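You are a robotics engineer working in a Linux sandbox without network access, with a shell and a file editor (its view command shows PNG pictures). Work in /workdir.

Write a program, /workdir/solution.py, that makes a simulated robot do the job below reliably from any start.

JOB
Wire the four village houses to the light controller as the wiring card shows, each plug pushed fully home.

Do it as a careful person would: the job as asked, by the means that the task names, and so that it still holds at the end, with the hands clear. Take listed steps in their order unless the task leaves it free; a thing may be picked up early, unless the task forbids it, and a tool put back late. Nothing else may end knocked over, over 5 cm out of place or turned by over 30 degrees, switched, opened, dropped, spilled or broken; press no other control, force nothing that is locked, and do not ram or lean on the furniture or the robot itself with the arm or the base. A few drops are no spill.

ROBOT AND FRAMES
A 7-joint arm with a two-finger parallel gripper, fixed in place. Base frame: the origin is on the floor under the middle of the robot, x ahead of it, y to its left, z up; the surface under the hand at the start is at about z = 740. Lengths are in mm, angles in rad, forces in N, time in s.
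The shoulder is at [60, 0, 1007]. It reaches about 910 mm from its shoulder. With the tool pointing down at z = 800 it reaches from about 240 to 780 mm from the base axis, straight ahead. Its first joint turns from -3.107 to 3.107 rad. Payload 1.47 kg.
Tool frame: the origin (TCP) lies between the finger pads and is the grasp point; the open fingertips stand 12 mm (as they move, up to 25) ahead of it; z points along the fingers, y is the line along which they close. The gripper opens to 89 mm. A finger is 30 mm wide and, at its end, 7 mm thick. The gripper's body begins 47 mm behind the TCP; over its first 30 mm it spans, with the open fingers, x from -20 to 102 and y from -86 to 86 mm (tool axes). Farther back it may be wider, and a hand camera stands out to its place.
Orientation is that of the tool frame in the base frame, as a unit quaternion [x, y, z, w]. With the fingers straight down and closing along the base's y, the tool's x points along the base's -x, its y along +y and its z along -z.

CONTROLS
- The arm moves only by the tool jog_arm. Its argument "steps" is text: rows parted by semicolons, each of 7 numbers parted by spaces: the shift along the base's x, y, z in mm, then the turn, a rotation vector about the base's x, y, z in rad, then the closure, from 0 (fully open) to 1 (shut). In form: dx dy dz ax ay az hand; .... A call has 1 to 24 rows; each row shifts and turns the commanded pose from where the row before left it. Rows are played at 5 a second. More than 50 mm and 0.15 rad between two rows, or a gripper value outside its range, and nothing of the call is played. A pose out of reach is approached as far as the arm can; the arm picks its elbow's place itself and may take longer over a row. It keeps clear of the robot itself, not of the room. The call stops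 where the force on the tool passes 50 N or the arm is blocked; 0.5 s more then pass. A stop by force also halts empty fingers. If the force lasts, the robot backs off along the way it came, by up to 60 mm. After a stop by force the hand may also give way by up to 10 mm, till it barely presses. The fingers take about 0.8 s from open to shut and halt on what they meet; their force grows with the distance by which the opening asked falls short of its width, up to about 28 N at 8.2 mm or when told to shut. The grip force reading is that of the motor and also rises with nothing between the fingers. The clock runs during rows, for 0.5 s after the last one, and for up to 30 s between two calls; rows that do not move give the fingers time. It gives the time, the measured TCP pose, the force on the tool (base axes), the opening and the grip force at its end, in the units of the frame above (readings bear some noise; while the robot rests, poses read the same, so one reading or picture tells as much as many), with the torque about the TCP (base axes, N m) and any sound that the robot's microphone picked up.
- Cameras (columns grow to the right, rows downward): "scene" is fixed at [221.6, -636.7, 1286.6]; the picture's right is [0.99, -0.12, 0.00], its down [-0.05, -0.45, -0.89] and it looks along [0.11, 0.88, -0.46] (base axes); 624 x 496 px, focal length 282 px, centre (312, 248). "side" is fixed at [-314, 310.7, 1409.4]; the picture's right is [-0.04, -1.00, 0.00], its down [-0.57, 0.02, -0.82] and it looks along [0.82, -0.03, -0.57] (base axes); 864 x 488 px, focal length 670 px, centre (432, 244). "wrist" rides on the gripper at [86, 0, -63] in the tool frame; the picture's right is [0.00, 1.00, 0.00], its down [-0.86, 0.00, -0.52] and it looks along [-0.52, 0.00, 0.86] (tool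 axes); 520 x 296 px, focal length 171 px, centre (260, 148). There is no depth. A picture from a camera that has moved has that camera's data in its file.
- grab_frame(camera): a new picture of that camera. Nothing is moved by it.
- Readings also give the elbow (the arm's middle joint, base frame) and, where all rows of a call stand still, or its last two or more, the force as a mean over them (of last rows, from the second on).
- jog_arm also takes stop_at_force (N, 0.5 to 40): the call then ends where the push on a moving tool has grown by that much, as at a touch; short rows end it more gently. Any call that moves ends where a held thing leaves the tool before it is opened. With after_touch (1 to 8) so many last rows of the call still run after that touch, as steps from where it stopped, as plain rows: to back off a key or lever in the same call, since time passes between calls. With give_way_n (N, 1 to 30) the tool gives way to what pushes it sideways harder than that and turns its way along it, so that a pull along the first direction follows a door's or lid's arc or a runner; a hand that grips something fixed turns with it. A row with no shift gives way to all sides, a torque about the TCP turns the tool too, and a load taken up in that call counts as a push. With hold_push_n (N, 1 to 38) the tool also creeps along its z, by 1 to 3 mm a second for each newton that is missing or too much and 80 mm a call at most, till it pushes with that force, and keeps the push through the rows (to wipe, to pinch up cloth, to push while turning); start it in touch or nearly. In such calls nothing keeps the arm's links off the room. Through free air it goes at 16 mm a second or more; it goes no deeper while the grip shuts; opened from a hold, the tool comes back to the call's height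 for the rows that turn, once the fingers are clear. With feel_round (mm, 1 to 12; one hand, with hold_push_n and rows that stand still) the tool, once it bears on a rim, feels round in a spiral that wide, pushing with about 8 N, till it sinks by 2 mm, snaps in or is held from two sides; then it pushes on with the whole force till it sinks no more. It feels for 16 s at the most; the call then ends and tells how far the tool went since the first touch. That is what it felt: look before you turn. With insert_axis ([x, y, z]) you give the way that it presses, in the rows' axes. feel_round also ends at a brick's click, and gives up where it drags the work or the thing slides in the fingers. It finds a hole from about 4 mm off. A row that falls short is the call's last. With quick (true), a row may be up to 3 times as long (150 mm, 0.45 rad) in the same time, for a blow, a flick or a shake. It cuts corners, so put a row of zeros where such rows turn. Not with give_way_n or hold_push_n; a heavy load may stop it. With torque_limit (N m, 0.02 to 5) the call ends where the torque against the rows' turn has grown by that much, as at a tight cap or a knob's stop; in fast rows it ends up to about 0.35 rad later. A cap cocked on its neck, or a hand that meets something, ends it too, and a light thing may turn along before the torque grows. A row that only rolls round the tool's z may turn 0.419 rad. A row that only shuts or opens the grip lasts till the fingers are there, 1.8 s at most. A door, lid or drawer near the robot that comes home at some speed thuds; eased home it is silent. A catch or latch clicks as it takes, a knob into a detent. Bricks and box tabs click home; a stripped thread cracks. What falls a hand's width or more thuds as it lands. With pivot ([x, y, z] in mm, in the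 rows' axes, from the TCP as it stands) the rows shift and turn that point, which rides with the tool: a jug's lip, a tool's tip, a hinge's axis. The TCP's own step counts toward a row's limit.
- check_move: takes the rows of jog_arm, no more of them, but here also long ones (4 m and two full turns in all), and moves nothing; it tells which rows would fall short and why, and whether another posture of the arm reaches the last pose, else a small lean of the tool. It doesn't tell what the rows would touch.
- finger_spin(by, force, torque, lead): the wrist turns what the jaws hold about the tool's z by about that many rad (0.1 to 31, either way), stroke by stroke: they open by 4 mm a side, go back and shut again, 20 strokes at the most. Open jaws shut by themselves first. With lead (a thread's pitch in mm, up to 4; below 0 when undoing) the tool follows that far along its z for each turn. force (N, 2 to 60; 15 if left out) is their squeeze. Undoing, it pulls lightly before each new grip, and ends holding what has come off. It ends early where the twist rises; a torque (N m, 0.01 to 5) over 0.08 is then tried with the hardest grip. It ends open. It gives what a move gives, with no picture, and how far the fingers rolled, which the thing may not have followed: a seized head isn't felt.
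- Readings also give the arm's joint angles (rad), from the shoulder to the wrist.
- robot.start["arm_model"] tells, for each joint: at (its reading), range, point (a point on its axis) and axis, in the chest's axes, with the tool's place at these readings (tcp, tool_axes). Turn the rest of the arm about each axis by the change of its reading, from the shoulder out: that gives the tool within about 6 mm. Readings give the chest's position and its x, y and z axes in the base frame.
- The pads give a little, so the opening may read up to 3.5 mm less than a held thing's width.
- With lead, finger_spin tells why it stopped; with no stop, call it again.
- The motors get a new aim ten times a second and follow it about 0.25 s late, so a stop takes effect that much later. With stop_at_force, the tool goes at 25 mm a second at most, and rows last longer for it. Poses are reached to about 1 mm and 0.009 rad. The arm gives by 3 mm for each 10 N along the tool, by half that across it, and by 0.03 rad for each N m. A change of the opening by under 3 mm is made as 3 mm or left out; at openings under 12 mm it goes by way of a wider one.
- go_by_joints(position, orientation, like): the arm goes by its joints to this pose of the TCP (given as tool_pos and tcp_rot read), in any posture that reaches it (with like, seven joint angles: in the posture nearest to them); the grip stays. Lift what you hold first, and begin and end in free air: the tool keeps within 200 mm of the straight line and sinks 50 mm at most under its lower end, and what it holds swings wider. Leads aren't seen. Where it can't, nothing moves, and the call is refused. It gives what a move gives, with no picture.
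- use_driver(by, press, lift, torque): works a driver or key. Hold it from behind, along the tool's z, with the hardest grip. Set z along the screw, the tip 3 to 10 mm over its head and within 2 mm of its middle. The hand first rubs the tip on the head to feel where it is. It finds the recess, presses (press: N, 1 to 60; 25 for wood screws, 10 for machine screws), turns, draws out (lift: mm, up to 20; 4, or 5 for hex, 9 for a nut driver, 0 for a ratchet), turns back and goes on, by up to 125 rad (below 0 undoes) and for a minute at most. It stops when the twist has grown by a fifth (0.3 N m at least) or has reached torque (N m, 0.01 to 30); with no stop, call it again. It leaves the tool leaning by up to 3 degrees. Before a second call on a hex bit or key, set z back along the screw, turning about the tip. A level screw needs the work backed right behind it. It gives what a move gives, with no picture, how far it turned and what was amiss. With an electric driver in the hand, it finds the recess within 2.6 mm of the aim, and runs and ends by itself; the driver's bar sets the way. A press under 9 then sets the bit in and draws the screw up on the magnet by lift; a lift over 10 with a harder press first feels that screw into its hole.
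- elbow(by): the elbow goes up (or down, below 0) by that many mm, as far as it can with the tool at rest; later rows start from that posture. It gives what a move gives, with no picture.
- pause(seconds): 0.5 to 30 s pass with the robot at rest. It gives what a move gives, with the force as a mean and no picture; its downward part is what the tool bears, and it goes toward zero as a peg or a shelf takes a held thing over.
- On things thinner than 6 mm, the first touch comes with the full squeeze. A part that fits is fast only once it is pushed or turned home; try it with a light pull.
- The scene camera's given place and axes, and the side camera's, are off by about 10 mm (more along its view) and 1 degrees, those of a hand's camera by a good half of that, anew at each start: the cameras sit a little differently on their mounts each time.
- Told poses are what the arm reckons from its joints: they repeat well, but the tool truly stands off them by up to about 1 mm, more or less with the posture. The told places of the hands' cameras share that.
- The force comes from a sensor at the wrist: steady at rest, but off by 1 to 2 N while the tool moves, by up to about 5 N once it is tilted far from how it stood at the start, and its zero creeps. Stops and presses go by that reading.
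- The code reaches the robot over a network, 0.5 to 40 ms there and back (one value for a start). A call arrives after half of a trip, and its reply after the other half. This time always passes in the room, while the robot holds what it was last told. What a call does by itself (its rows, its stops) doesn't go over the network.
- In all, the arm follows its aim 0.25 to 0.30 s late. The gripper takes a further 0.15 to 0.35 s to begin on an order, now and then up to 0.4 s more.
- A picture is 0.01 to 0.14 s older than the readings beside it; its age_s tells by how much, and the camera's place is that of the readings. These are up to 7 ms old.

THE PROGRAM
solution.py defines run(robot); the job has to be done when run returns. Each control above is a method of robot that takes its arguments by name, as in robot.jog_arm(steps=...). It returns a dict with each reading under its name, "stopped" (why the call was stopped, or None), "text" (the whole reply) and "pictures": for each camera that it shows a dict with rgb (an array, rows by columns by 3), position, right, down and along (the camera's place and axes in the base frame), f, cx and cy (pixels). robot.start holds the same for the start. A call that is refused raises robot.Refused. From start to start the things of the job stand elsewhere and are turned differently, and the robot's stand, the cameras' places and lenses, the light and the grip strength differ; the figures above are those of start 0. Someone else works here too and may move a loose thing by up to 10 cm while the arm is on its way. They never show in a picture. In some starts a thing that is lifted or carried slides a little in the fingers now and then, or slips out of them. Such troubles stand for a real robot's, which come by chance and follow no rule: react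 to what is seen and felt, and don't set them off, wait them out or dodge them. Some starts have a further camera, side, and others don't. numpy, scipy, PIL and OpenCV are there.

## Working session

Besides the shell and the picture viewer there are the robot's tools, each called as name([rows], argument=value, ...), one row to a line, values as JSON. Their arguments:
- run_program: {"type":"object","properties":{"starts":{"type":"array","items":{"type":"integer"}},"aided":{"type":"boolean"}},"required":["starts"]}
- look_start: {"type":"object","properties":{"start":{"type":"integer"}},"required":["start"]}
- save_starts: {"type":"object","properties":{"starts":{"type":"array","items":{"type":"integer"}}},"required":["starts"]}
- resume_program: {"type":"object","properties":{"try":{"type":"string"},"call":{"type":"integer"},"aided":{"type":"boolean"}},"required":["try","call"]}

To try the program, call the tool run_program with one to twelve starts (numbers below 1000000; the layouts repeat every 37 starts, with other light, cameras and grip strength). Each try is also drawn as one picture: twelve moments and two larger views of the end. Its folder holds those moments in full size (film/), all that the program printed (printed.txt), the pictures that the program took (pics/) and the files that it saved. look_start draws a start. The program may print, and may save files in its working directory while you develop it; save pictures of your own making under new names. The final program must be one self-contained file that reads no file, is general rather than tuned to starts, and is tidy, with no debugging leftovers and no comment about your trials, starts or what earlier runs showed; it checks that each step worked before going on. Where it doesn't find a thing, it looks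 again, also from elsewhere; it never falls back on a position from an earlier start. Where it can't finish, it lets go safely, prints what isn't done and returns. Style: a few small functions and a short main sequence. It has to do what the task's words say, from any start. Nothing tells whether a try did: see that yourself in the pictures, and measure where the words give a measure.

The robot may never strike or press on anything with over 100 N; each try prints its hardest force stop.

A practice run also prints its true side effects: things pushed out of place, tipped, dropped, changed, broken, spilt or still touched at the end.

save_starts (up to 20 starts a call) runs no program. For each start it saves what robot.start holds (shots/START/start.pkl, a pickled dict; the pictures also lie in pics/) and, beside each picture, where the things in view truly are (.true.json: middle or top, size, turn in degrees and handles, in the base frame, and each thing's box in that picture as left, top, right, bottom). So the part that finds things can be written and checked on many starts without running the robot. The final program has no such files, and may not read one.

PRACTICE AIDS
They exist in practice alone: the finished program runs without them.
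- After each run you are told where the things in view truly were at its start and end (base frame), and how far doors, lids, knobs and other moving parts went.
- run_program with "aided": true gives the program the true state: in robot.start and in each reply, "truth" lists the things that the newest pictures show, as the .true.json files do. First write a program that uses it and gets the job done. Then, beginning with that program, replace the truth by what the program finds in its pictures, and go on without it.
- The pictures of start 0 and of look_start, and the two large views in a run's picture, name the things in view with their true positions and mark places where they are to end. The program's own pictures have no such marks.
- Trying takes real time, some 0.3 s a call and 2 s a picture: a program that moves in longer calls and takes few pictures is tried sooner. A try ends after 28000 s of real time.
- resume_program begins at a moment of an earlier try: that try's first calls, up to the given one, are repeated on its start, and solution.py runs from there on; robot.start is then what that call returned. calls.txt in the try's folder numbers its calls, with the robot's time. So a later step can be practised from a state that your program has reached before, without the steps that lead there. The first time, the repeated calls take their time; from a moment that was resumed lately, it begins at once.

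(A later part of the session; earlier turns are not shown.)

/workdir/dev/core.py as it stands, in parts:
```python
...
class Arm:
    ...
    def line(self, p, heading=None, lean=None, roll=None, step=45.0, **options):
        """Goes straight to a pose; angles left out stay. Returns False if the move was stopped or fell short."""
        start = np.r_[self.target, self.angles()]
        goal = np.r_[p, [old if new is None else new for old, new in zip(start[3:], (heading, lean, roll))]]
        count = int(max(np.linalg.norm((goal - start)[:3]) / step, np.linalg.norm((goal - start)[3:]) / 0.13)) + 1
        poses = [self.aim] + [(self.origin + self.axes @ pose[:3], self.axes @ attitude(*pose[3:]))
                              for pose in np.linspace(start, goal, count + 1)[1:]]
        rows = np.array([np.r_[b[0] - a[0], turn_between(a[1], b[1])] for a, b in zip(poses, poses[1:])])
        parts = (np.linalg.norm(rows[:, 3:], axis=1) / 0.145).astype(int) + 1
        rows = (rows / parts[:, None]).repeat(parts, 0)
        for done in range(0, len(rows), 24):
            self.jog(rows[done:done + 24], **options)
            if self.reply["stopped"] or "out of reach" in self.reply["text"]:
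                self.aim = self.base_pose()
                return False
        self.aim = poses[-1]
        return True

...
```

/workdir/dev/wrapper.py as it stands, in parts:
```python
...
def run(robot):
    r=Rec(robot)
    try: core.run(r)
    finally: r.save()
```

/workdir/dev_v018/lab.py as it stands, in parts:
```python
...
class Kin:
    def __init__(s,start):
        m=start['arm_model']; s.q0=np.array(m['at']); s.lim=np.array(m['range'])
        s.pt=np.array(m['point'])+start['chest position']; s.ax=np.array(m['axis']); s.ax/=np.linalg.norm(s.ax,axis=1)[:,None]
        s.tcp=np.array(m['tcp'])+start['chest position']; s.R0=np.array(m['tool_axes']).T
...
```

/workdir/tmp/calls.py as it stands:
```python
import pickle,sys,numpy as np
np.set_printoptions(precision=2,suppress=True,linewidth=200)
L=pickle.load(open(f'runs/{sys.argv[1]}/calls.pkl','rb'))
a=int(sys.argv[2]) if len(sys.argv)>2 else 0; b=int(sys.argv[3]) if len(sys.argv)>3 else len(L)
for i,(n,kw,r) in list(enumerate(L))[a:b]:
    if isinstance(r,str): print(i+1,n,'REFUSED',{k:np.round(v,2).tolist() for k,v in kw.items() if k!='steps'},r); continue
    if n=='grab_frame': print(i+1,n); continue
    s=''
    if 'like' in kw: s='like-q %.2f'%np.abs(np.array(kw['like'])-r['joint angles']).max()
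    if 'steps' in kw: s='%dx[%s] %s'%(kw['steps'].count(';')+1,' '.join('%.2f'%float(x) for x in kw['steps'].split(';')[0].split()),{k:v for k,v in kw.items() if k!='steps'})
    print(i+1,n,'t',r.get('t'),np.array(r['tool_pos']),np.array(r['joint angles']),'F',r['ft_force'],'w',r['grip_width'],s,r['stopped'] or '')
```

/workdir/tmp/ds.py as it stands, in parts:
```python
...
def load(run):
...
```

View /workdir/tmp/a.png

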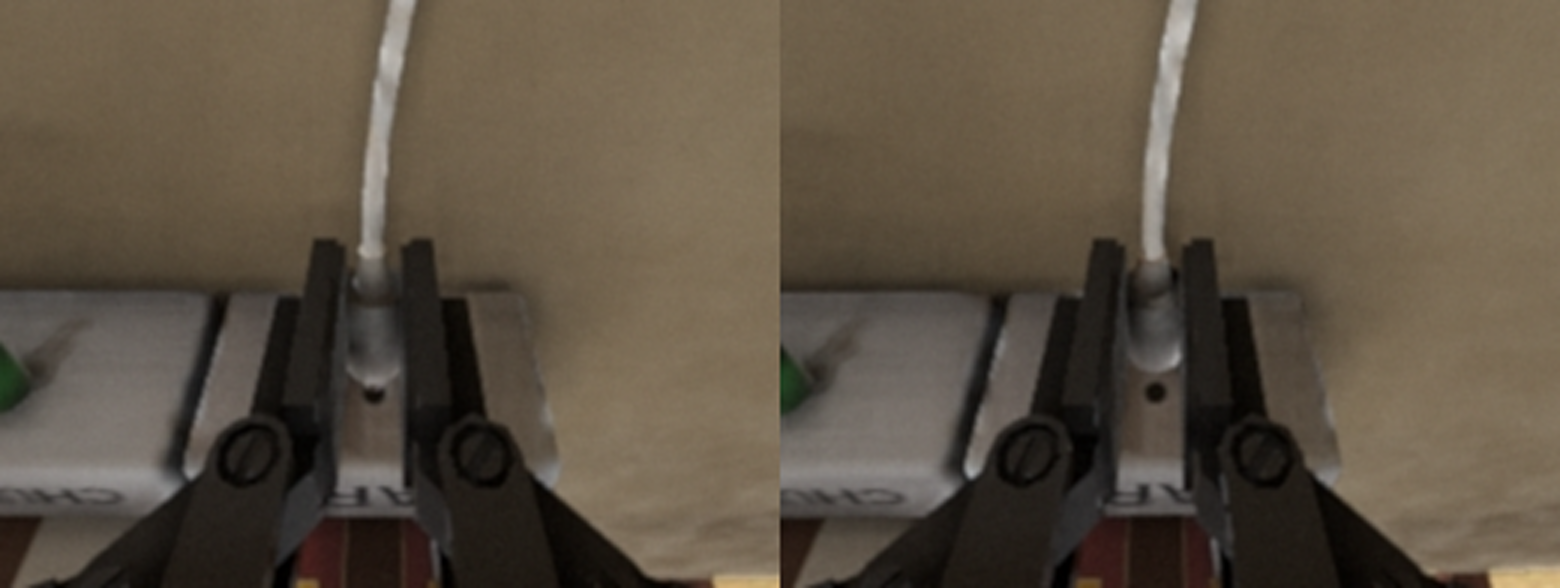

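```bash
cd /workdir && python3 - <<'EOF'
import pickle,subprocess
L=pickle.load(open('runs/019_start732/calls.pkl','rb'))
for i,(n,kw,r) in enumerate(L):
    if not isinstance(r,str) and 'out of reach' in r['text']:
        print(i+1,r['text'][:400].replace('\n',' '))
        print(subprocess.run(['python3','tmp/calls.py','019_start732',str(i-6),str(i+1)],capture_output=True,text=True).stdout)
print(pickle.load(open('shots/29/start.pkl','rb'))['arm_model'])
EOF
grep "turn by\|inhand\|^GO" runs/019_start732/log.txt
```

```text
21 t: 27.9 tool_pos: [-96.1, 390.4, 951.2] tcp_rot: [0.994, -0.068, 0.091, 0.006] ft_force: [0.2, 0.1, 0.1] moment: [-0.03, 0.03, -0.01] grip_width: 88.8 grasp_force: 0.0 joint angles: [2.236, -0.068, -0.204, 2.15, -0.178, 1.169, 2.25] elbow: [49.0, 31.0, 1303.0] out of reach, approached as far as the arm can: row 13 (row 13: the arm would meet the robot's body; short by 13.0 mm and 0.052 rad) joints
15 grab_frame
16 jog_arm t 20.6 [229.9 404.6 850.2] [ 2.63  0.43 -1.5   2.36  0.71  0.8   1.9 ] F [0.7, -0.5, 0.3] w 88.8 5x[-26.02 -0.06 0.00 0.00 0.00 -0.12 0.00] {} 
17 jog_arm t 21.7 [228.9 405.2 850.3] [ 2.62  0.42 -1.5   2.35  0.71  0.81  1.9 ] F [0.4, 0.1, 0.1] w 88.8 3x[0.00 0.00 0.00 0.00 0.00 0.00 0.00] {} 
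18 grab_frame
19 jog_arm t 24.5 [ 228.6  404.8 1110. ] [ 1.8  -0.75 -0.68  2.47  0.12  0.62  2.34] F [2.0, 0.3, -0.2] w 88.8 6x[-0.02 0.00 43.33 0.12 0.04 -0.01 0.00] {} 
20 grab_frame
21 jog_arm t 27.9 [-96.1 390.4 951.2] [ 2.24 -0.07 -0.2   2.15 -0.18  1.17  2.25] F [0.2, 0.1, 0.1] w 88.8 14x[-25.91 -1.09 -12.58 -0.08 -0.02 0.09 0.00] {} 

25 t: 30.1 tool_pos: [67.1, 390.0, 935.0] tcp_rot: [0.989, 0.001, 0.146, -0.001] ft_force: [0.2, 0.3, 0.0] moment: [-0.05, 0.03, -0.03] grip_width: 88.8 grasp_force: 0.0 joint angles: [2.107, -0.218, -0.386, 2.36, -0.426, 1.072, 1.953] elbow: [84.9, -4.1, 1304.0] out of reach, approached as far as the arm can: row 1 chest position: [0.0, 0.1, 1006.9] chest axes: [[1.0, 0.0, 0.0], [0.0, 1.0, 0.0], [0.
19 jog_arm t 24.5 [ 228.6  404.8 1110. ] [ 1.8  -0.75 -0.68  2.47  0.12  0.62  2.34] F [2.0, 0.3, -0.2] w 88.8 6x[-0.02 0.00 43.33 0.12 0.04 -0.01 0.00] {} 
20 grab_frame
21 jog_arm t 27.9 [-96.1 390.4 951.2] [ 2.24 -0.07 -0.2   2.15 -0.18  1.17  2.25] F [0.2, 0.1, 0.1] w 88.8 14x[-25.91 -1.09 -12.58 -0.08 -0.02 0.09 0.00] {} 
22 grab_frame
23 jog_arm t 29.2 [ 67.5 389.9 934.8] [ 2.11 -0.22 -0.39  2.36 -0.42  1.07  1.95] F [0.1, 0.2, -0.1] w 88.8 4x[40.83 -0.21 -4.35 -0.00 -0.03 0.03 0.00] {} 
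24 grab_frame
25 elbow t 30.1 [ 67.1 390.  935. ] [ 2.11 -0.22 -0.39  2.36 -0.43  1.07  1.95] F [0.2, 0.3, 0.0] w 88.8  

28 t: 33.2 tool_pos: [266.1, 390.4, 933.1] tcp_rot: [0.989, 0.002, 0.15, 0.001] ft_force: [0.4, 0.3, 0.3] moment: [-0.05, 0.06, -0.03] grip_width: 88.8 grasp_force: 0.1 joint angles: [1.932, -0.162, -0.709, 2.313, -0.501, 0.911, 1.524] elbow: [95.0, 4.8, 1303.1] out of reach, approached as far as the arm can: row 1 chest position: [0.0, 0.1, 1006.9] chest axes: [[1.0, 0.0, 0.0], [0.0, 1.0, 0.0], [0.0
22 grab_frame
23 jog_arm t 29.2 [ 67.5 389.9 934.8] [ 2.11 -0.22 -0.39  2.36 -0.42  1.07  1.95] F [0.1, 0.2, -0.1] w 88.8 4x[40.83 -0.21 -4.35 -0.00 -0.03 0.03 0.00] {} 
24 grab_frame
25 elbow t 30.1 [ 67.1 390.  935. ] [ 2.11 -0.22 -0.39  2.36 -0.43  1.07  1.95] F [0.2, 0.3, 0.0] w 88.8  
26 jog_arm t 32.4 [266.  390.4 933.1] [ 1.93 -0.16 -0.71  2.31 -0.5   0.91  1.52] F [0.4, 0.4, 0.2] w 88.8 5x[40.02 -0.06 -0.24 -0.00 -0.00 -0.00 0.00] {} 
27 grab_frame
28 elbow t 33.2 [266.1 390.4 933.1] [ 1.93 -0.16 -0.71  2.31 -0.5   0.91  1.52] F [0.4, 0.3, 0.3] w 88.8  

31 t: 35.9 tool_pos: [466.8, 389.5, 933.9] tcp_rot: [0.989, 0.001, 0.151, 0.0] ft_force: [0.3, 0.3, 0.2] moment: [-0.05, 0.05, -0.04] grip_width: 88.8 grasp_force: 0.1 joint angles: [1.285, 0.227, -0.482, 1.962, -0.166, 0.775, 0.929] elbow: [114.9, 99.8, 1282.0] out of reach, approached as far as the arm can: row 1 chest position: [0.0, 0.1, 1006.9] chest axes: [[1.0, 0.0, 0.0], [0.0, 1.0, 0.0], [0.0
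25 elbow t 30.1 [ 67.1 390.  935. ] [ 2.11 -0.22 -0.39  2.36 -0.43  1.07  1.95] F [0.2, 0.3, 0.0] w 88.8  
26 jog_arm t 32.4 [266.  390.4 933.1] [ 1.93 -0.16 -0.71  2.31 -0.5   0.91  1.52] F [0.4, 0.4, 0.2] w 88.8 5x[40.02 -0.06 -0.24 -0.00 -0.00 -0.00 0.00] {} 
27 grab_frame
28 elbow t 33.2 [266.1 390.4 933.1] [ 1.93 -0.16 -0.71  2.31 -0.5   0.91  1.52] F [0.4, 0.3, 0.3] w 88.8  
29 jog_arm t 34.7 [467.3 389.4 934.2] [ 1.62  0.3  -0.85  1.96  0.01  0.77  0.81] F [0.7, 0.8, 0.2] w 88.8 5x[40.22 -0.10 0.14 0.00 0.00 -0.00 0.00] {} 
30 grab_frame
31 elbow t 35.9 [466.8 389.5 933.9] [ 1.28  0.23 -0.48  1.96 -0.17  0.78  0.93] F [0.3, 0.3, 0.2] w 88.8  

60 t: 89.1 tool_pos: [-82.0, 391.8, 929.9] tcp_rot: [0.986, -0.122, 0.115, 0.014] ft_force: [0.3, 0.0, 0.1] moment: [0.0, 0.04, -0.01] grip_width: 88.4 grasp_force: 0.2 joint angles: [2.59, -0.028, -0.576, 2.161, -0.211, 1.162, 2.361] elbow: [44.0, 43.0, 1301.0] out of reach, approached as far as the arm can: row 12 (row 12: the arm would meet the robot's body; short by 26.0 mm and 0.122 rad) joints 
54 jog_arm t 75.2 [207.  518.8 801.6] [1.28 0.41 0.   2.05 0.06 0.6  2.81] F [1.1, -17.3, 1.1] w 12.8 1x[-0.16 3.00 1.17 0.00 0.00 0.00 1.00] {} 
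55 jog_arm t 76.0 [207.1 518.9 801.7] [1.28 0.41 0.   2.04 0.06 0.61 2.81] F [0.1, -23.0, 4.1] w 12.8 1x[0.11 3.00 0.21 0.00 0.00 0.00 1.00] {} 
56 jog_arm t 76.9 [207.  518.5 801.4] [1.28 0.4  0.   2.06 0.06 0.58 2.81] F [3.2, -1.9, -5.9] w 12.8 2x[0.00 -5.11 0.00 0.00 0.00 0.00 1.00] {} 
57 jog_arm t 78.8 [207.  518.5 801.4] [1.28 0.4  0.   2.06 0.06 0.58 2.81] F [0.5, 0.0, 0.2] w 22.0 3x[0.00 0.00 0.00 0.00 0.00 0.00 0.75] {} 
58 jog_arm t 83.5 [205.6 521.2 910.4] [1.28 0.21 0.01 1.98 0.04 0.83 2.83] F [0.5, 0.0, 0.2] w 22.0 3x[0.00 0.00 34.70 0.00 0.00 0.00 0.75] {'stop_at_force': 7.0} 
59 jog_arm t 85.2 [205.6 405.5 910.3] [ 1.22 -0.13 -0.01  2.4   0.07  0.77  2.73] F [0.5, 0.2, 0.2] w 88.4 3x[0.03 -38.56 0.00 0.00 0.00 0.00 0.00] {} 
60 jog_arm t 89.1 [-82.  391.8 929.9] [ 2.59 -0.03 -0.58  2.16 -0.21  1.16  2.36] F [0.3, 0.0, 0.1] w 88.4 13x[-26.09 -1.18 1.83 -0.03 -0.00 0.12 0.00] {} 

62 t: 89.9 tool_pos: [-81.6, 391.8, 929.9] tcp_rot: [0.986, -0.123, 0.114, 0.014] ft_force: [0.4, 0.0, 0.2] moment: [0.01, 0.06, -0.01] grip_width: 88.4 grasp_force: 0.1 joint angles: [2.59, -0.028, -0.578, 2.162, -0.209, 1.161, 2.361] elbow: [45.1, 43.1, 1300.9] out of reach, approached as far as the arm can: row 1 chest position: [0.0, 0.1, 1006.9] chest axes: [[1.0, 0.0, 0.0], [0.0, 1.0, 0.0], [0.
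56 jog_arm t 76.9 [207.  518.5 801.4] [1.28 0.4  0.   2.06 0.06 0.58 2.81] F [3.2, -1.9, -5.9] w 12.8 2x[0.00 -5.11 0.00 0.00 0.00 0.00 1.00] {} 
57 jog_arm t 78.8 [207.  518.5 801.4] [1.28 0.4  0.   2.06 0.06 0.58 2.81] F [0.5, 0.0, 0.2] w 22.0 3x[0.00 0.00 0.00 0.00 0.00 0.00 0.75] {} 
58 jog_arm t 83.5 [205.6 521.2 910.4] [1.28 0.21 0.01 1.98 0.04 0.83 2.83] F [0.5, 0.0, 0.2] w 22.0 3x[0.00 0.00 34.70 0.00 0.00 0.00 0.75] {'stop_at_force': 7.0} 
59 jog_arm t 85.2 [205.6 405.5 910.3] [ 1.22 -0.13 -0.01  2.4   0.07  0.77  2.73] F [0.5, 0.2, 0.2] w 88.4 3x[0.03 -38.56 0.00 0.00 0.00 0.00 0.00] {} 
60 jog_arm t 89.1 [-82.  391.8 929.9] [ 2.59 -0.03 -0.58  2.16 -0.21  1.16  2.36] F [0.3, 0.0, 0.1] w 88.4 13x[-26.09 -1.18 1.83 -0.03 -0.00 0.12 0.00] {} 
61 grab_frame
62 elbow t 89.9 [-81.6 391.8 929.9] [ 2.59 -0.03 -0.58  2.16 -0.21  1.16  2.36] F [0.4, 0.0, 0.2] w 88.4  

65 t: 92.1 tool_pos: [67.3, 389.6, 934.1] tcp_rot: [0.988, 0.004, 0.151, 0.002] ft_force: [0.3, 0.1, 0.3] moment: [-0.01, 0.05, -0.03] grip_width: 88.4 grasp_force: 0.0 joint angles: [2.445, -0.257, -0.696, 2.349, -0.517, 1.117, 2.023] elbow: [109.0, 3.0, 1300.9] out of reach, approached as far as the arm can: row 1 chest position: [0.0, 0.1, 1006.9] chest axes: [[1.0, 0.0, 0.0], [0.0, 1.0, 0.0], [0.
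59 jog_arm t 85.2 [205.6 405.5 910.3] [ 1.22 -0.13 -0.01  2.4   0.07  0.77  2.73] F [0.5, 0.2, 0.2] w 88.4 3x[0.03 -38.56 0.00 0.00 0.00 0.00 0.00] {} 
60 jog_arm t 89.1 [-82.  391.8 929.9] [ 2.59 -0.03 -0.58  2.16 -0.21  1.16  2.36] F [0.3, 0.0, 0.1] w 88.4 13x[-26.09 -1.18 1.83 -0.03 -0.00 0.12 0.00] {} 
61 grab_frame
62 elbow t 89.9 [-81.6 391.8 929.9] [ 2.59 -0.03 -0.58  2.16 -0.21  1.16  2.36] F [0.4, 0.0, 0.2] w 88.4  
63 jog_arm t 91.3 [ 67.2 389.5 934.1] [ 2.45 -0.26 -0.7   2.35 -0.52  1.12  2.02] F [0.4, 0.1, 0.2] w 88.4 4x[37.20 -0.56 0.98 -0.00 -0.02 0.06 0.00] {} 
64 grab_frame
65 elbow t 92.1 [ 67.3 389.6 934.1] [ 2.44 -0.26 -0.7   2.35 -0.52  1.12  2.02] F [0.3, 0.1, 0.3] w 88.4  

68 t: 95.5 tool_pos: [266.2, 389.3, 933.6] tcp_rot: [0.989, -0.001, 0.147, -0.001] ft_force: [0.1, 0.2, 0.2] moment: [-0.03, 0.03, -0.03] grip_width: 88.4 grasp_force: 0.0 joint angles: [1.934, -0.168, -0.712, 2.314, -0.497, 0.911, 1.524] elbow: [96.0, 3.1, 1302.9] out of reach, approached as far as the arm can: row 1 chest position: [0.0, 0.1, 1006.9] chest axes: [[1.0, 0.0, 0.0], [0.0, 1.0, 0.0], [
62 elbow t 89.9 [-81.6 391.8 929.9] [ 2.59 -0.03 -0.58  2.16 -0.21  1.16  2.36] F [0.4, 0.0, 0.2] w 88.4  
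63 jog_arm t 91.3 [ 67.2 389.5 934.1] [ 2.45 -0.26 -0.7   2.35 -0.52  1.12  2.02] F [0.4, 0.1, 0.2] w 88.4 4x[37.20 -0.56 0.98 -0.00 -0.02 0.06 0.00] {} 
64 grab_frame
65 elbow t 92.1 [ 67.3 389.6 934.1] [ 2.44 -0.26 -0.7   2.35 -0.52  1.12  2.02] F [0.3, 0.1, 0.3] w 88.4  
66 jog_arm t 94.4 [266.1 389.5 933.3] [ 2.29 -0.25 -1.04  2.3  -0.62  0.96  1.61] F [0.4, 0.2, 0.1] w 88.4 5x[39.98 0.02 -0.06 0.00 0.00 -0.00 0.00] {} 
67 grab_frame
68 elbow t 95.5 [266.2 389.3 933.6] [ 1.93 -0.17 -0.71  2.31 -0.5   0.91  1.52] F [0.1, 0.2, 0.2] w 88.4  

71 t: 98.4 tool_pos: [466.8, 390.1, 933.5] tcp_rot: [0.988, 0.003, 0.151, -0.001] ft_force: [0.5, 0.4, 0.2] moment: [-0.07, 0.08, -0.04] grip_width: 88.4 grasp_force: 0.1 joint angles: [1.258, 0.225, -0.454, 1.96, -0.176, 0.775, 0.932] elbow: [115.9, 98.9, 1282.1] out of reach, approached as far as the arm can: row 1 chest position: [0.0, 0.1, 1006.9] chest axes: [[1.0, 0.0, 0.0], [0.0, 1.0, 0.0], [0
65 elbow t 92.1 [ 67.3 389.6 934.1] [ 2.44 -0.26 -0.7   2.35 -0.52  1.12  2.02] F [0.3, 0.1, 0.3] w 88.4  
66 jog_arm t 94.4 [266.1 389.5 933.3] [ 2.29 -0.25 -1.04  2.3  -0.62  0.96  1.61] F [0.4, 0.2, 0.1] w 88.4 5x[39.98 0.02 -0.06 0.00 0.00 -0.00 0.00] {} 
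67 grab_frame
68 elbow t 95.5 [266.2 389.3 933.6] [ 1.93 -0.17 -0.71  2.31 -0.5   0.91  1.52] F [0.1, 0.2, 0.2] w 88.4  
69 jog_arm t 97.2 [467.2 389.7 933. ] [ 1.58  0.29 -0.81  1.96 -0.02  0.77  0.82] F [0.7, 0.1, 0.0] w 88.4 5x[40.20 0.12 0.04 -0.00 -0.00 0.00 0.00] {} 
70 grab_frame
71 elbow t 98.4 [466.8 390.1 933.5] [ 1.26  0.23 -0.45  1.96 -0.18  0.78  0.93] F [0.5, 0.4, 0.2] w 88.4  

104 t: 155.2 tool_pos: [191.2, 390.3, 933.7] tcp_rot: [-0.002, 0.989, 0.001, -0.149] ft_force: [-0.2, -0.4, -0.1] moment: [0.05, -0.02, -0.02] grip_width: 88.8 grasp_force: 0.0 joint angles: [1.592, -0.065, -0.475, 2.201, 0.264, 1.143, -2.154] elbow: [82.8, 28.1, 1302.0] out of reach, approached as far as the arm can: row 1 chest position: [0.2, 0.0, 1007.1] chest axes: [[1.0, 0.0, 0.0], [0.0, 1.0, 0.
98 jog_arm t 147.2 [-48.1 518.5 909.2] [ 1.91  0.18 -0.13  2.02  0.    0.82 -2.94] F [0.4, 0.0, 0.1] w 22.0 3x[0.00 0.00 34.29 0.00 0.00 0.00 0.75] {'stop_at_force': 7.0} 
99 jog_arm t 148.8 [-48.  403.8 909.3] [ 2.01 -0.18 -0.16  2.44 -0.09  0.76 -2.81] F [0.6, -0.1, 0.1] w 88.8 3x[0.03 -38.30 0.00 0.00 0.00 0.00 0.00] {} 
100 jog_arm t 152.0 [ -7.5 388.  933.1] [ 1.78 -0.22 -0.17  2.4   0.32  0.97 -1.72] F [-0.4, -0.6, -0.3] w 88.8 13x[3.10 -1.15 1.83 -0.03 0.00 -0.12 0.00] {} 
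101 grab_frame
102 jog_arm t 154.3 [190.8 390.2 933.8] [ 1.59 -0.07 -0.47  2.2   0.26  1.14 -2.15] F [0.0, -0.1, -0.1] w 88.8 5x[40.04 0.33 0.14 -0.00 0.00 -0.00 0.00] {} 
103 grab_frame
104 elbow t 155.2 [191.2 390.3 933.7] [ 1.59 -0.07 -0.47  2.2   0.26  1.14 -2.15] F [-0.2, -0.4, -0.1] w 88.8  

107 t: 157.8 tool_pos: [392.6, 389.9, 933.8] tcp_rot: [0.001, 0.988, -0.002, -0.151] ft_force: [-0.1, -0.6, 0.3] moment: [0.07, -0.03, -0.03] grip_width: 88.8 grasp_force: 0.1 joint angles: [1.08, 0.363, -0.365, 1.67, 0.33, 1.379, -2.52] elbow: [146.9, 123.2, 1264.0] out of reach, approached as far as the arm can: row 1 chest position: [0.2, 0.0, 1007.1] chest axes: [[1.0, 0.0, 0.0], [0.0, 1.0, 0.0], 
101 grab_frame
102 jog_arm t 154.3 [190.8 390.2 933.8] [ 1.59 -0.07 -0.47  2.2   0.26  1.14 -2.15] F [0.0, -0.1, -0.1] w 88.8 5x[40.04 0.33 0.14 -0.00 0.00 -0.00 0.00] {} 
103 grab_frame
104 elbow t 155.2 [191.2 390.3 933.7] [ 1.59 -0.07 -0.47  2.2   0.26  1.14 -2.15] F [-0.2, -0.4, -0.1] w 88.8  
105 jog_arm t 156.7 [393.3 389.8 933.6] [ 1.31  0.42 -0.65  1.66  0.44  1.42 -2.6 ] F [0.0, -0.2, 0.2] w 88.8 5x[40.30 -0.09 0.02 -0.00 0.00 -0.00 0.00] {} 
106 grab_frame
107 elbow t 157.8 [392.6 389.9 933.8] [ 1.08  0.36 -0.36  1.67  0.33  1.38 -2.52] F [-0.1, -0.6, 0.3] w 88.8  

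108 t: 159.7 tool_pos: [566.4, 388.7, 933.1] tcp_rot: [-0.001, 0.989, 0.001, -0.147] ft_force: [0.1, -0.3, 0.1] moment: [0.03, 0.0, -0.02] grip_width: 88.8 grasp_force: 0.1 joint angles: [0.621, 1.162, -0.234, 0.312, 0.379, 1.923, -2.557] elbow: [301.9, 158.1, 1077.1] out of reach, approached as far as the arm can: row 5 (row 5: the arm is stretched; short by 27.0 mm and 0.0 rad) joints allow a turn a
102 jog_arm t 154.3 [190.8 390.2 933.8] [ 1.59 -0.07 -0.47  2.2   0.26  1.14 -2.15] F [0.0, -0.1, -0.1] w 88.8 5x[40.04 0.33 0.14 -0.00 0.00 -0.00 0.00] {} 
103 grab_frame
104 elbow t 155.2 [191.2 390.3 933.7] [ 1.59 -0.07 -0.47  2.2   0.26  1.14 -2.15] F [-0.2, -0.4, -0.1] w 88.8  
105 jog_arm t 156.7 [393.3 389.8 933.6] [ 1.31  0.42 -0.65  1.66  0.44  1.42 -2.6 ] F [0.0, -0.2, 0.2] w 88.8 5x[40.30 -0.09 0.02 -0.00 0.00 -0.00 0.00] {} 
106 grab_frame
107 elbow t 157.8 [392.6 389.9 933.8] [ 1.08  0.36 -0.36  1.67  0.33  1.38 -2.52] F [-0.1, -0.6, 0.3] w 88.8  
108 jog_arm t 159.7 [566.4 388.7 933.1] [ 0.62  1.16 -0.23  0.31  0.38  1.92 -2.56] F [0.1, -0.3, 0.1] w 88.8 5x[40.02 0.02 0.00 0.00 -0.00 0.00 0.00] {} 

142 t: 213.2 tool_pos: [467.2, 390.9, 933.9] tcp_rot: [0.989, -0.001, 0.15, 0.001] ft_force: [0.3, 0.1, 0.1] moment: [-0.01, 0.04, -0.02] grip_width: 88.8 grasp_force: 0.1 joint angles: [1.613, 0.302, -0.843, 1.955, 0.007, 0.777, 0.813] elbow: [93.7, 122.1, 1276.2] out of reach, approached as far as the arm can: row 1 chest position: [0.0, -0.2, 1006.9] chest axes: [[1.0, 0.0, 0.0], [0.0, 1.0, 0.0], [
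136 jog_arm t 201.2 [252.8 515.7 800.7] [ 2.02  0.66 -0.9   1.96  0.79  0.79  2.25] F [3.4, -2.5, -4.8] w 12.8 2x[0.00 -4.82 0.00 0.00 0.00 0.00 1.00] {} 
137 jog_arm t 203.2 [252.8 515.7 800.7] [ 2.02  0.66 -0.9   1.96  0.79  0.79  2.25] F [0.3, -0.2, 0.1] w 22.0 3x[0.00 0.00 0.00 0.00 0.00 0.00 0.75] {} 
138 jog_arm t 208.0 [251.8 517.2 910.1] [ 2.16  0.48 -1.09  1.9   0.58  0.98  2.38] F [0.1, 0.2, 0.0] w 22.0 3x[0.00 0.00 35.62 0.00 0.00 0.00 0.75] {'stop_at_force': 7.0} 
139 jog_arm t 209.1 [250.9 404.6 909.1] [ 2.92  0.27 -1.85  2.31  0.44  0.84  2.36] F [0.2, 0.0, 0.6] w 88.8 3x[0.03 -37.60 0.00 0.00 0.00 0.00 0.00] {} 
140 jog_arm t 212.3 [467.1 391.6 933.9] [ 1.76  0.37 -1.01  1.95  0.13  0.78  0.72] F [0.1, 0.1, 0.2] w 88.8 13x[16.63 -1.14 1.83 -0.03 -0.00 0.12 0.00] {} 
141 grab_frame
142 elbow t 213.2 [467.2 390.9 933.9] [ 1.61  0.3  -0.84  1.96  0.01  0.78  0.81] F [0.3, 0.1, 0.1] w 88.8  

145 t: 215.6 tool_pos: [267.1, 389.7, 933.2] tcp_rot: [0.989, 0.003, 0.149, 0.0] ft_force: [0.4, 0.2, 0.4] moment: [-0.02, 0.07, -0.02] grip_width: 88.8 grasp_force: 0.0 joint angles: [1.897, -0.161, -0.679, 2.314, -0.492, 0.906, 1.511] elbow: [93.0, 5.0, 1302.9] out of reach, approached as far as the arm can: row 1 chest position: [0.0, -0.2, 1006.9] chest axes: [[1.0, 0.0, 0.0], [0.0, 1.0, 0.0], [0.
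< truncated lines 119-578 >
...0.1, -0.2, 0.6] w 88.8 5x[-40.40 -1.13 1.12 -0.00 -0.00 0.03 0.00] {} 
589 grab_frame
590 jog_arm t 973.2 [182.4 339.5 914. ] [ 0.8  -0.2   0.27  2.4   0.35  1.11 -2.27] F [0.4, -0.4, 0.5] w 88.8 5x[-43.98 0.03 0.20 0.00 -0.00 -0.00 0.00] {} 
591 grab_frame
592 jog_arm t 974.7 [-36.9 338.7 914.2] [ 1.08 -0.42  0.58  2.56  0.62  1.02 -1.88] F [-0.3, -0.6, 0.7] w 88.8 5x[-43.94 -0.01 -0.04 -0.00 0.00 -0.00 0.00] {} 
593 grab_frame
594 elbow t 975.8 [-36.9 339.8 914.1] [ 1.4  -0.37  0.28  2.57  0.49  0.96 -1.78] F [-0.3, -0.5, 0.7] w 88.8  

623 t: 1029.5 tool_pos: [-72.9, 393.7, 925.6] tcp_rot: [0.969, -0.234, 0.081, 0.021] ft_force: [0.4, -0.1, 0.8] moment: [0.02, 0.08, -0.03] grip_width: 88.8 grasp_force: 0.2 joint angles: [1.086, -0.056, 0.853, 2.185, -0.075, 1.121, 2.447] elbow: [33.9, 35.1, 1301.0] out of reach, approached as far as the arm can: row 10 (row 10: the arm would meet the robot's body; short by 15.0 mm and 0.122 rad) joi
617 jog_arm t 1015.7 [ 66.8 516.4 797.7] [-0.97 -0.43  2.52  2.14  0.44  0.59  2.82] F [0.7, -15.5, 1.2] w 12.8 1x[-0.13 3.00 0.84 0.00 0.00 0.00 1.00] {} 
618 jog_arm t 1016.4 [ 67.1 516.9 797.6] [-1.   -0.43  2.56  2.13  0.42  0.59  2.83] F [0.0, -20.6, 4.2] w 12.8 1x[0.02 3.00 0.15 0.00 0.00 0.00 1.00] {} 
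619 jog_arm t 1017.3 [ 67.1 516.7 797.4] [-0.99 -0.42  2.55  2.15  0.42  0.57  2.83] F [1.4, 0.1, -8.5] w 12.8 2x[0.00 -4.68 0.00 0.00 0.00 0.00 1.00] {} 
620 jog_arm t 1019.5 [ 67.1 516.9 797.6] [-0.99 -0.42  2.55  2.14  0.42  0.58  2.83] F [0.7, 0.1, 0.7] w 21.6 3x[0.00 0.00 0.00 0.00 0.00 0.00 0.75] {} 
621 jog_arm t 1024.4 [ 67.4 518.1 909.5] [-0.76 -0.21  2.29  2.07  0.22  0.82  2.98] F [0.7, 0.2, 0.8] w 21.6 3x[0.00 0.00 36.01 0.00 0.00 0.00 0.75] {'stop_at_force': 7.0} 
622 jog_arm t 1026.4 [ 66.8 404.1 909.4] [ 0.49 -0.44  1.02  2.47  0.52  0.84  2.73] F [1.1, -0.2, 1.0] w 88.8 3x[0.03 -37.93 0.00 0.00 0.00 0.00 0.00] {} 
623 jog_arm t 1029.5 [-72.9 393.7 925.6] [ 1.09 -0.06  0.85  2.19 -0.07  1.12  2.45] F [0.4, -0.1, 0.8] w 88.8 13x[-15.35 -1.17 1.83 -0.03 -0.00 0.12 0.00] {} 

625 t: 1030.3 tool_pos: [-72.6, 393.7, 925.6] tcp_rot: [0.969, -0.234, 0.081, 0.021] ft_force: [0.4, 0.0, 0.8] moment: [0.02, 0.07, -0.03] grip_width: 88.8 grasp_force: 0.1 joint angles: [1.086, -0.056, 0.853, 2.187, -0.075, 1.121, 2.447] elbow: [33.1, 34.0, 1300.9] out of reach, approached as far as the arm can: row 1 chest position: [0.1, -0.0, 1007.3] chest axes: [[1.0, 0.0, 0.0], [0.0, 1.0, 0.0], 
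619 jog_arm t 1017.3 [ 67.1 516.7 797.4] [-0.99 -0.42  2.55  2.15  0.42  0.57  2.83] F [1.4, 0.1, -8.5] w 12.8 2x[0.00 -4.68 0.00 0.00 0.00 0.00 1.00] {} 
620 jog_arm t 1019.5 [ 67.1 516.9 797.6] [-0.99 -0.42  2.55  2.14  0.42  0.58  2.83] F [0.7, 0.1, 0.7] w 21.6 3x[0.00 0.00 0.00 0.00 0.00 0.00 0.75] {} 
621 jog_arm t 1024.4 [ 67.4 518.1 909.5] [-0.76 -0.21  2.29  2.07  0.22  0.82  2.98] F [0.7, 0.2, 0.8] w 21.6 3x[0.00 0.00 36.01 0.00 0.00 0.00 0.75] {'stop_at_force': 7.0} 
622 jog_arm t 1026.4 [ 66.8 404.1 909.4] [ 0.49 -0.44  1.02  2.47  0.52  0.84  2.73] F [1.1, -0.2, 1.0] w 88.8 3x[0.03 -37.93 0.00 0.00 0.00 0.00 0.00] {} 
623 jog_arm t 1029.5 [-72.9 393.7 925.6] [ 1.09 -0.06  0.85  2.19 -0.07  1.12  2.45] F [0.4, -0.1, 0.8] w 88.8 13x[-15.35 -1.17 1.83 -0.03 -0.00 0.12 0.00] {} 
624 grab_frame
625 elbow t 1030.3 [-72.6 393.7 925.6] [ 1.09 -0.06  0.85  2.19 -0.07  1.12  2.45] F [0.4, 0.0, 0.8] w 88.8  

628 t: 1032.5 tool_pos: [67.2, 389.3, 934.3] tcp_rot: [0.989, -0.001, 0.15, -0.001] ft_force: [0.6, 0.6, 1.1] moment: [-0.09, 0.14, -0.07] grip_width: 88.8 grasp_force: 0.0 joint angles: [1.091, -0.248, 0.585, 2.377, -0.195, 1.007, 1.77] elbow: [21.1, -12.9, 1301.9] out of reach, approached as far as the arm can: row 1 chest position: [0.1, -0.0, 1007.3] chest axes: [[1.0, 0.0, 0.0], [0.0, 1.0, 0.0], 
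622 jog_arm t 1026.4 [ 66.8 404.1 909.4] [ 0.49 -0.44  1.02  2.47  0.52  0.84  2.73] F [1.1, -0.2, 1.0] w 88.8 3x[0.03 -37.93 0.00 0.00 0.00 0.00 0.00] {} 
623 jog_arm t 1029.5 [-72.9 393.7 925.6] [ 1.09 -0.06  0.85  2.19 -0.07  1.12  2.45] F [0.4, -0.1, 0.8] w 88.8 13x[-15.35 -1.17 1.83 -0.03 -0.00 0.12 0.00] {} 
624 grab_frame
625 elbow t 1030.3 [-72.6 393.7 925.6] [ 1.09 -0.06  0.85  2.19 -0.07  1.12  2.45] F [0.4, 0.0, 0.8] w 88.8  
626 jog_arm t 1031.7 [ 67.2 389.6 934.2] [ 1.09 -0.25  0.58  2.38 -0.19  1.01  1.77] F [1.0, 0.6, 0.9] w 88.8 4x[34.95 -1.04 2.05 -0.01 -0.03 0.12 0.00] {} 
627 grab_frame
628 elbow t 1032.5 [ 67.2 389.3 934.3] [ 1.09 -0.25  0.58  2.38 -0.2   1.01  1.77] F [0.6, 0.6, 1.1] w 88.8  

631 t: 1034.9 tool_pos: [267.1, 390.0, 933.2] tcp_rot: [0.989, 0.003, 0.15, -0.001] ft_force: [0.7, 0.6, 0.9] moment: [-0.07, 0.14, -0.05] grip_width: 88.8 grasp_force: 0.0 joint angles: [0.853, -0.136, 0.333, 2.332, -0.316, 0.845, 1.381] elbow: [53.0, 17.8, 1304.0] out of reach, approached as far as the arm can: row 1 chest position: [0.1, -0.0, 1007.3] chest axes: [[1.0, 0.0, 0.0], [0.0, 1.0, 0.0], 
625 elbow t 1030.3 [-72.6 393.7 925.6] [ 1.09 -0.06  0.85  2.19 -0.07  1.12  2.45] F [0.4, 0.0, 0.8] w 88.8  
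626 jog_arm t 1031.7 [ 67.2 389.6 934.2] [ 1.09 -0.25  0.58  2.38 -0.19  1.01  1.77] F [1.0, 0.6, 0.9] w 88.8 4x[34.95 -1.04 2.05 -0.01 -0.03 0.12 0.00] {} 
627 grab_frame
628 elbow t 1032.5 [ 67.2 389.3 934.3] [ 1.09 -0.25  0.58  2.38 -0.2   1.01  1.77] F [0.6, 0.6, 1.1] w 88.8  
629 jog_arm t 1034.0 [267.6 390.3 933.6] [ 0.85 -0.13  0.33  2.33 -0.31  0.85  1.38] F [0.9, 0.5, 1.0] w 88.8 5x[40.00 0.08 -0.10 -0.00 0.00 0.00 0.00] {} 
630 grab_frame
631 elbow t 1034.9 [267.1 390.  933.2] [ 0.85 -0.14  0.33  2.33 -0.32  0.84  1.38] F [0.7, 0.6, 0.9] w 88.8  

668 t: 1098.1 tool_pos: [449.2, 439.9, 859.7] tcp_rot: [0.688, 0.69, 0.161, -0.156] ft_force: [1.6, 0.3, 1.0] moment: [-0.09, 0.22, 0.05] grip_width: 88.8 grasp_force: 0.1 joint angles: [0.478, 0.367, 0.325, 2.033, 0.452, 0.478, -1.183] elbow: [186.8, 85.0, 1262.9] out of reach, approached as far as the arm can: row 1 chest position: [0.1, -0.0, 1007.3] chest axes: [[1.0, 0.0, 0.0], [0.0, 1.0, 0.0], [
662 jog_arm t 1088.3 [296.4 518.1 909.5] [ 0.94  0.32  0.21  1.84 -0.02  0.89  2.72] F [0.7, 0.1, 0.8] w 22.0 3x[-0.10 -0.00 34.87 0.00 0.00 0.00 0.75] {'stop_at_force': 7.0} 
663 jog_arm t 1089.9 [296.5 404.9 909.9] [ 0.83 -0.    0.19  2.25  0.08  0.8   2.54] F [1.0, 0.0, 0.5] w 88.8 3x[0.03 -37.70 0.00 0.00 0.00 0.00 0.00] {} 
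664 jog_arm t 1095.4 [444.  404.8 862.3] [ 0.15  0.31  0.63  2.18  0.26  0.39 -0.94] F [1.7, 0.2, 0.7] w 88.8 24x[6.12 0.01 -2.00 -0.02 -0.00 0.13 0.00] {} 
665 jog_arm t 1096.2 [449.3 405.  860.5] [ 0.08  0.36  0.68  2.14  0.28  0.44 -1.11] F [1.6, -0.2, 0.6] w 88.8 1x[6.12 0.01 -2.00 0.02 -0.00 0.13 0.00] {} 
666 jog_arm t 1097.0 [450.2 439.7 860.3] [ 0.19  0.42  0.63  2.04  0.19  0.44 -1.  ] F [1.8, -0.2, 0.8] w 88.8 1x[-0.03 35.00 0.00 0.00 0.00 0.00 0.00] {} 
667 grab_frame
668 elbow t 1098.1 [449.2 439.9 859.7] [ 0.48  0.37  0.33  2.03  0.45  0.48 -1.18] F [1.6, 0.3, 1.0] w 88.8  

673 t: 1102.2 tool_pos: [230.1, 439.9, 860.6] tcp_rot: [0.69, 0.688, 0.156, -0.159] ft_force: [1.5, 0.3, 0.8] moment: [-0.07, 0.22, 0.07] grip_width: 88.8 grasp_force: 0.0 joint angles: [0.592, 0.002, 0.63, 2.525, 0.684, 0.243, -0.984] elbow: [77.9, 48.9, 1300.0] out of reach, approached as far as the arm can: row 1 chest position: [0.1, -0.0, 1007.3] chest axes: [[1.0, 0.0, 0.0], [0.0, 1.0, 0.0], [0.
667 grab_frame
668 elbow t 1098.1 [449.2 439.9 859.7] [ 0.48  0.37  0.33  2.03  0.45  0.48 -1.18] F [1.6, 0.3, 1.0] w 88.8  
669 jog_arm t 1098.9 [449.  404.9 860.4] [ 0.4   0.3   0.35  2.12  0.51  0.48 -1.28] F [1.5, 0.5, 0.7] w 88.8 1x[0.03 -35.03 0.00 0.00 -0.00 0.00 0.00] {} 
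670 jog_arm t 1100.6 [229.2 404.8 859.9] [ 0.61 -0.11  0.6   2.62  0.86  0.29 -1.15] F [1.5, 0.4, 0.8] w 88.8 5x[-43.86 -0.04 0.06 -0.00 0.00 -0.00 0.00] {} 
671 jog_arm t 1101.3 [230.3 440.  860.4] [ 0.59  0.    0.63  2.52  0.68  0.24 -0.98] F [1.6, 0.4, 0.9] w 88.8 1x[-0.03 35.00 0.00 -0.00 -0.00 -0.00 0.00] {} 
672 grab_frame
673 elbow t 1102.2 [230.1 439.9 860.6] [ 0.59  0.    0.63  2.52  0.68  0.24 -0.98] F [1.5, 0.3, 0.8] w 88.8  

678 t: 1106.7 tool_pos: [9.7, 440.3, 859.9] tcp_rot: [0.69, 0.689, 0.157, -0.156] ft_force: [1.3, 0.4, 0.6] moment: [-0.07, 0.19, 0.04] grip_width: 88.8 grasp_force: 0.1 joint angles: [0.632, -0.188, 1.166, 2.669, 0.49, 0.129, -0.215] elbow: [3.6, 19.0, 1299.1] out of reach, approached as far as the arm can: row 1 chest position: [0.1, -0.0, 1007.3] chest axes: [[1.0, 0.0, 0.0], [0.0, 1.0, 0.0], [0.0,
672 grab_frame
673 elbow t 1102.2 [230.1 439.9 860.6] [ 0.59  0.    0.63  2.52  0.68  0.24 -0.98] F [1.5, 0.3, 0.8] w 88.8  
674 jog_arm t 1103.0 [230.1 405.  860.6] [ 0.59 -0.11  0.61  2.61  0.87  0.29 -1.15] F [1.4, 0.4, 1.0] w 88.8 1x[0.03 -35.21 0.00 -0.00 -0.00 0.00 0.00] {} 
675 jog_arm t 1105.0 [  9.9 405.  859.5] [ 0.91 -0.29  0.96  2.77  0.73  0.15 -0.37] F [1.6, 0.3, 0.8] w 88.8 5x[-44.04 -0.04 -0.12 0.00 -0.00 0.00 0.00] {} 
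676 jog_arm t 1105.9 [  9.7 440.6 860. ] [ 0.63 -0.19  1.17  2.67  0.49  0.13 -0.21] F [1.4, 0.3, 0.1] w 88.8 1x[-0.03 35.00 0.00 -0.00 -0.00 -0.00 0.00] {} 
677 grab_frame
678 elbow t 1106.7 [  9.7 440.3 859.9] [ 0.63 -0.19  1.17  2.67  0.49  0.13 -0.21] F [1.3, 0.4, 0.6] w 88.8  

692 t: 1133.6 tool_pos: [-78.7, 391.2, 943.6] tcp_rot: [0.984, -0.142, 0.111, 0.016] ft_force: [0.7, 0.5, 0.6] moment: [-0.06, 0.14, -0.06] grip_width: 88.8 grasp_force: 0.0 joint angles: [2.047, -0.042, -0.047, 2.142, -0.183, 1.197, 2.368] elbow: [43.9, 37.0, 1302.1] out of reach, approached as far as the arm can: row 11 (row 11: the arm would meet the robot's body; short by 9.0 mm and 0.052 rad) joi
686 jog_arm t 1120.9 [161.7 515.1 814.9] [ 1.73  0.35 -0.36  2.12  0.27  0.59  2.75] F [0.4, -0.3, 1.4] w 22.0 1x[0.64 -0.06 -0.20 -0.00 0.00 -0.00 0.75] {} 
687 jog_arm t 1121.8 [160.3 516.  815.2] [ 1.74  0.35 -0.37  2.12  0.26  0.58  2.75] F [0.2, 0.3, 1.5] w 22.0 1x[-0.86 0.54 0.20 0.00 -0.01 0.01 0.75] {} 
688 jog_arm t 1123.6 [160.4 516.2 807.5] [ 1.73  0.37 -0.36  2.12  0.27  0.57  2.75] F [0.3, -1.1, 3.2] w 22.0 6x[0.00 0.00 -2.33 0.00 -0.00 -0.00 0.75] {'stop_at_force': 4} stopped in row 6: the force on the tool changed by as much as was asked; the commanded pose now lies on the row's line, as far along as the tool got
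689 jog_arm t 1124.7 [160.5 516.4 807.6] [ 1.73  0.37 -0.36  2.12  0.27  0.57  2.75] F [0.3, -0.9, 2.8] w 22.0 3x[0.00 0.00 0.00 0.00 0.00 0.00 0.75] {} 
690 jog_arm t 1129.4 [160.5 515.7 909.8] [ 1.76  0.18 -0.4   2.04  0.13  0.82  2.85] F [0.7, 0.1, 0.8] w 22.4 3x[-0.10 -0.00 34.17 -0.00 0.00 -0.00 0.75] {'stop_at_force': 7.0} 
691 jog_arm t 1130.8 [160.5 403.8 989.5] [ 1.76 -0.31 -0.41  2.29 -0.12  1.01  2.99] F [0.4, 0.2, 0.8] w 22.4 4x[0.02 -27.89 20.00 0.00 0.00 0.00 0.75] {} 
692 jog_arm t 1133.6 [-78.7 391.2 943.6] [ 2.05 -0.04 -0.05  2.14 -0.18  1.2   2.37] F [0.7, 0.5, 0.6] w 88.8 13x[-22.54 -1.17 -4.32 -0.03 -0.00 0.12 0.00] {} 

698 t: 1137.3 tool_pos: [267.2, 389.9, 933.5] tcp_rot: [0.989, -0.003, 0.15, 0.0] ft_force: [0.7, 0.4, 0.9] moment: [-0.06, 0.14, -0.06] grip_width: 88.8 grasp_force: 0.1 joint angles: [1.752, -0.147, -0.539, 2.318, -0.463, 0.894, 1.501] elbow: [86.0, 7.0, 1303.0] out of reach, approached as far as the arm can: row 1 chest position: [0.1, -0.0, 1007.3] chest axes: [[1.0, 0.0, 0.0], [0.0, 1.0, 0.0], [0
692 jog_arm t 1133.6 [-78.7 391.2 943.6] [ 2.05 -0.04 -0.05  2.14 -0.18  1.2   2.37] F [0.7, 0.5, 0.6] w 88.8 13x[-22.54 -1.17 -4.32 -0.03 -0.00 0.12 0.00] {} 
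693 grab_frame
694 jog_arm t 1134.9 [ 67.  389.6 934.4] [ 1.98 -0.21 -0.26  2.36 -0.4   1.06  1.93] F [0.7, 0.0, 1.0] w 88.8 4x[36.48 -0.41 -2.45 -0.00 -0.02 0.07 0.00] {} 
695 grab_frame
696 jog_arm t 1136.5 [267.5 389.5 933.4] [ 1.75 -0.15 -0.54  2.32 -0.46  0.9   1.5 ] F [0.2, 0.7, 0.6] w 88.8 5x[40.04 0.02 -0.12 0.00 -0.00 -0.00 0.00] {} 
697 grab_frame
698 elbow t 1137.3 [267.2 389.9 933.5] [ 1.75 -0.15 -0.54  2.32 -0.46  0.89  1.5 ] F [0.7, 0.4, 0.9] w 88.8  

701 t: 1139.7 tool_pos: [467.4, 390.0, 933.9] tcp_rot: [0.989, 0.001, 0.151, 0.0] ft_force: [0.6, 0.6, 0.6] moment: [-0.08, 0.11, -0.06] grip_width: 88.8 grasp_force: 0.1 joint angles: [1.527, 0.272, -0.747, 1.958, -0.047, 0.771, 0.846] elbow: [100.8, 113.9, 1279.0] out of reach, approached as far as the arm can: row 1 chest position: [0.1, -0.0, 1007.3] chest axes: [[1.0, 0.0, 0.0], [0.0, 1.0, 0.0], 
695 grab_frame
696 jog_arm t 1136.5 [267.5 389.5 933.4] [ 1.75 -0.15 -0.54  2.32 -0.46  0.9   1.5 ] F [0.2, 0.7, 0.6] w 88.8 5x[40.04 0.02 -0.12 0.00 -0.00 -0.00 0.00] {} 
697 grab_frame
698 elbow t 1137.3 [267.2 389.9 933.5] [ 1.75 -0.15 -0.54  2.32 -0.46  0.89  1.5 ] F [0.7, 0.4, 0.9] w 88.8  
699 jog_arm t 1138.8 [467.7 390.2 934.3] [ 1.52  0.27 -0.75  1.96 -0.04  0.78  0.84] F [0.5, 1.1, 0.9] w 88.8 5x[40.00 -0.00 0.06 -0.00 0.00 0.00 0.00] {} 
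700 grab_frame
701 elbow t 1139.7 [467.4 390.  933.9] [ 1.53  0.27 -0.75  1.96 -0.05  0.77  0.85] F [0.6, 0.6, 0.6] w 88.8  

{'at': [1.58127, -0.02217, 0.00384, 1.81375, 0.0007, 1.35054, -1.55666], 'range': [[-3.05433, 3.05433], [-2.02458, 2.05949], [-3.05433, 3.05433], [-0.05236, 3.15905], [-3.05433, 3.05433], [-1.65806, 3.10669], [-3.05433, 3.05433]], 'point': [[60.0, 0.0, 0.0], [60.0, 0.0, 0.0], [60.1, -6.5, 292.9], [59.3, 46.0, 294.1], [54.3, 397.1, 294.7], [54.3, 397.1, 294.7], [53.2, 473.0, 197.6]], 'axis': [[0.0, 0.0, 1.0], [-0.9999, -0.0104, 0.0], [0.0002, -0.0221, 0.9998], [-0.9999, -0.0142, -0.0001], [-0.0138, 0.9756, -0.2191], [-0.9999, -0.014, 0.0006], [-0.0006, -0.0007, -1.0]], 'slides': [False, False, False, False, False, False, False], 'tcp': [53.1, 472.9, 47.8], 'tool_axes': [[-1.0, 0.0001, 0.0006], [0.0001, 1.0, -0.0007], [-0.0006, -0.0007, -1.0]]}
GO white [-129.8 -280.2    6.4] -23.00
turn by -4.59
inhand 004_inhand 13.20 [1.255, 0.264, 0.009, 2.244, 0.08, 0.517, 2.763]
GO white [ -70.  -268.2    6.4] -278.00
turn by 2.74
inhand 007_inhand 12.80 [1.965, 0.237, -0.164, 2.288, 0.014, 0.506, -2.908]
GO blue [ 65.8 -58.4   6.4] 23.00
turn by -1.29
inhand 010_inhand 12.80 [2.114, 0.536, -0.983, 2.138, 0.784, 0.719, 2.19]
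GO blue [267.8 -48.6   6.4] 278.00
turn by -0.30
inhand 014_inhand 12.80 [1.325, 0.894, -0.761, 1.44, 0.785, 1.025, 1.939]
GO green [ 192.8 -265.5    6.4] -163.00
turn by 4.77
GO green [-186.2 -154.6    6.4] -163.00
turn by 0.11
GO red [  17.8 -126.6    6.4] -69.00
turn by 2.24
inhand 025_inhand 13.20 [0.072, 0.883, 1.367, 2.203, -1.14, 0.939, -2.608]
GO red [-195.2 -146.7    6.4] 163.00
turn by -4.57
inhand 032_inhand 13.20 [1.438, 0.571, -0.559, 1.855, 0.541, 0.754, 2.136]
GO green [ 114.9 -163.     6.4] 69.00
turn by -4.78
GO green [-246.4 -174.6    6.4] -163.00
turn by 5.71
GO green [  33.  -198.2    6.4] -163.00
turn by -2.22
inhand 041_inhand 12.80 [-0.546, -0.412, 2.112, 2.295, 0.649, 0.599, 2.656]
GO green [-200.6 -199.8    6.4] 69.00
turn by -3.76
inhand 044_inhand 13.20 [0.883, 0.367, 0.213, 2.1, -0.042, 0.578, 2.683]
```

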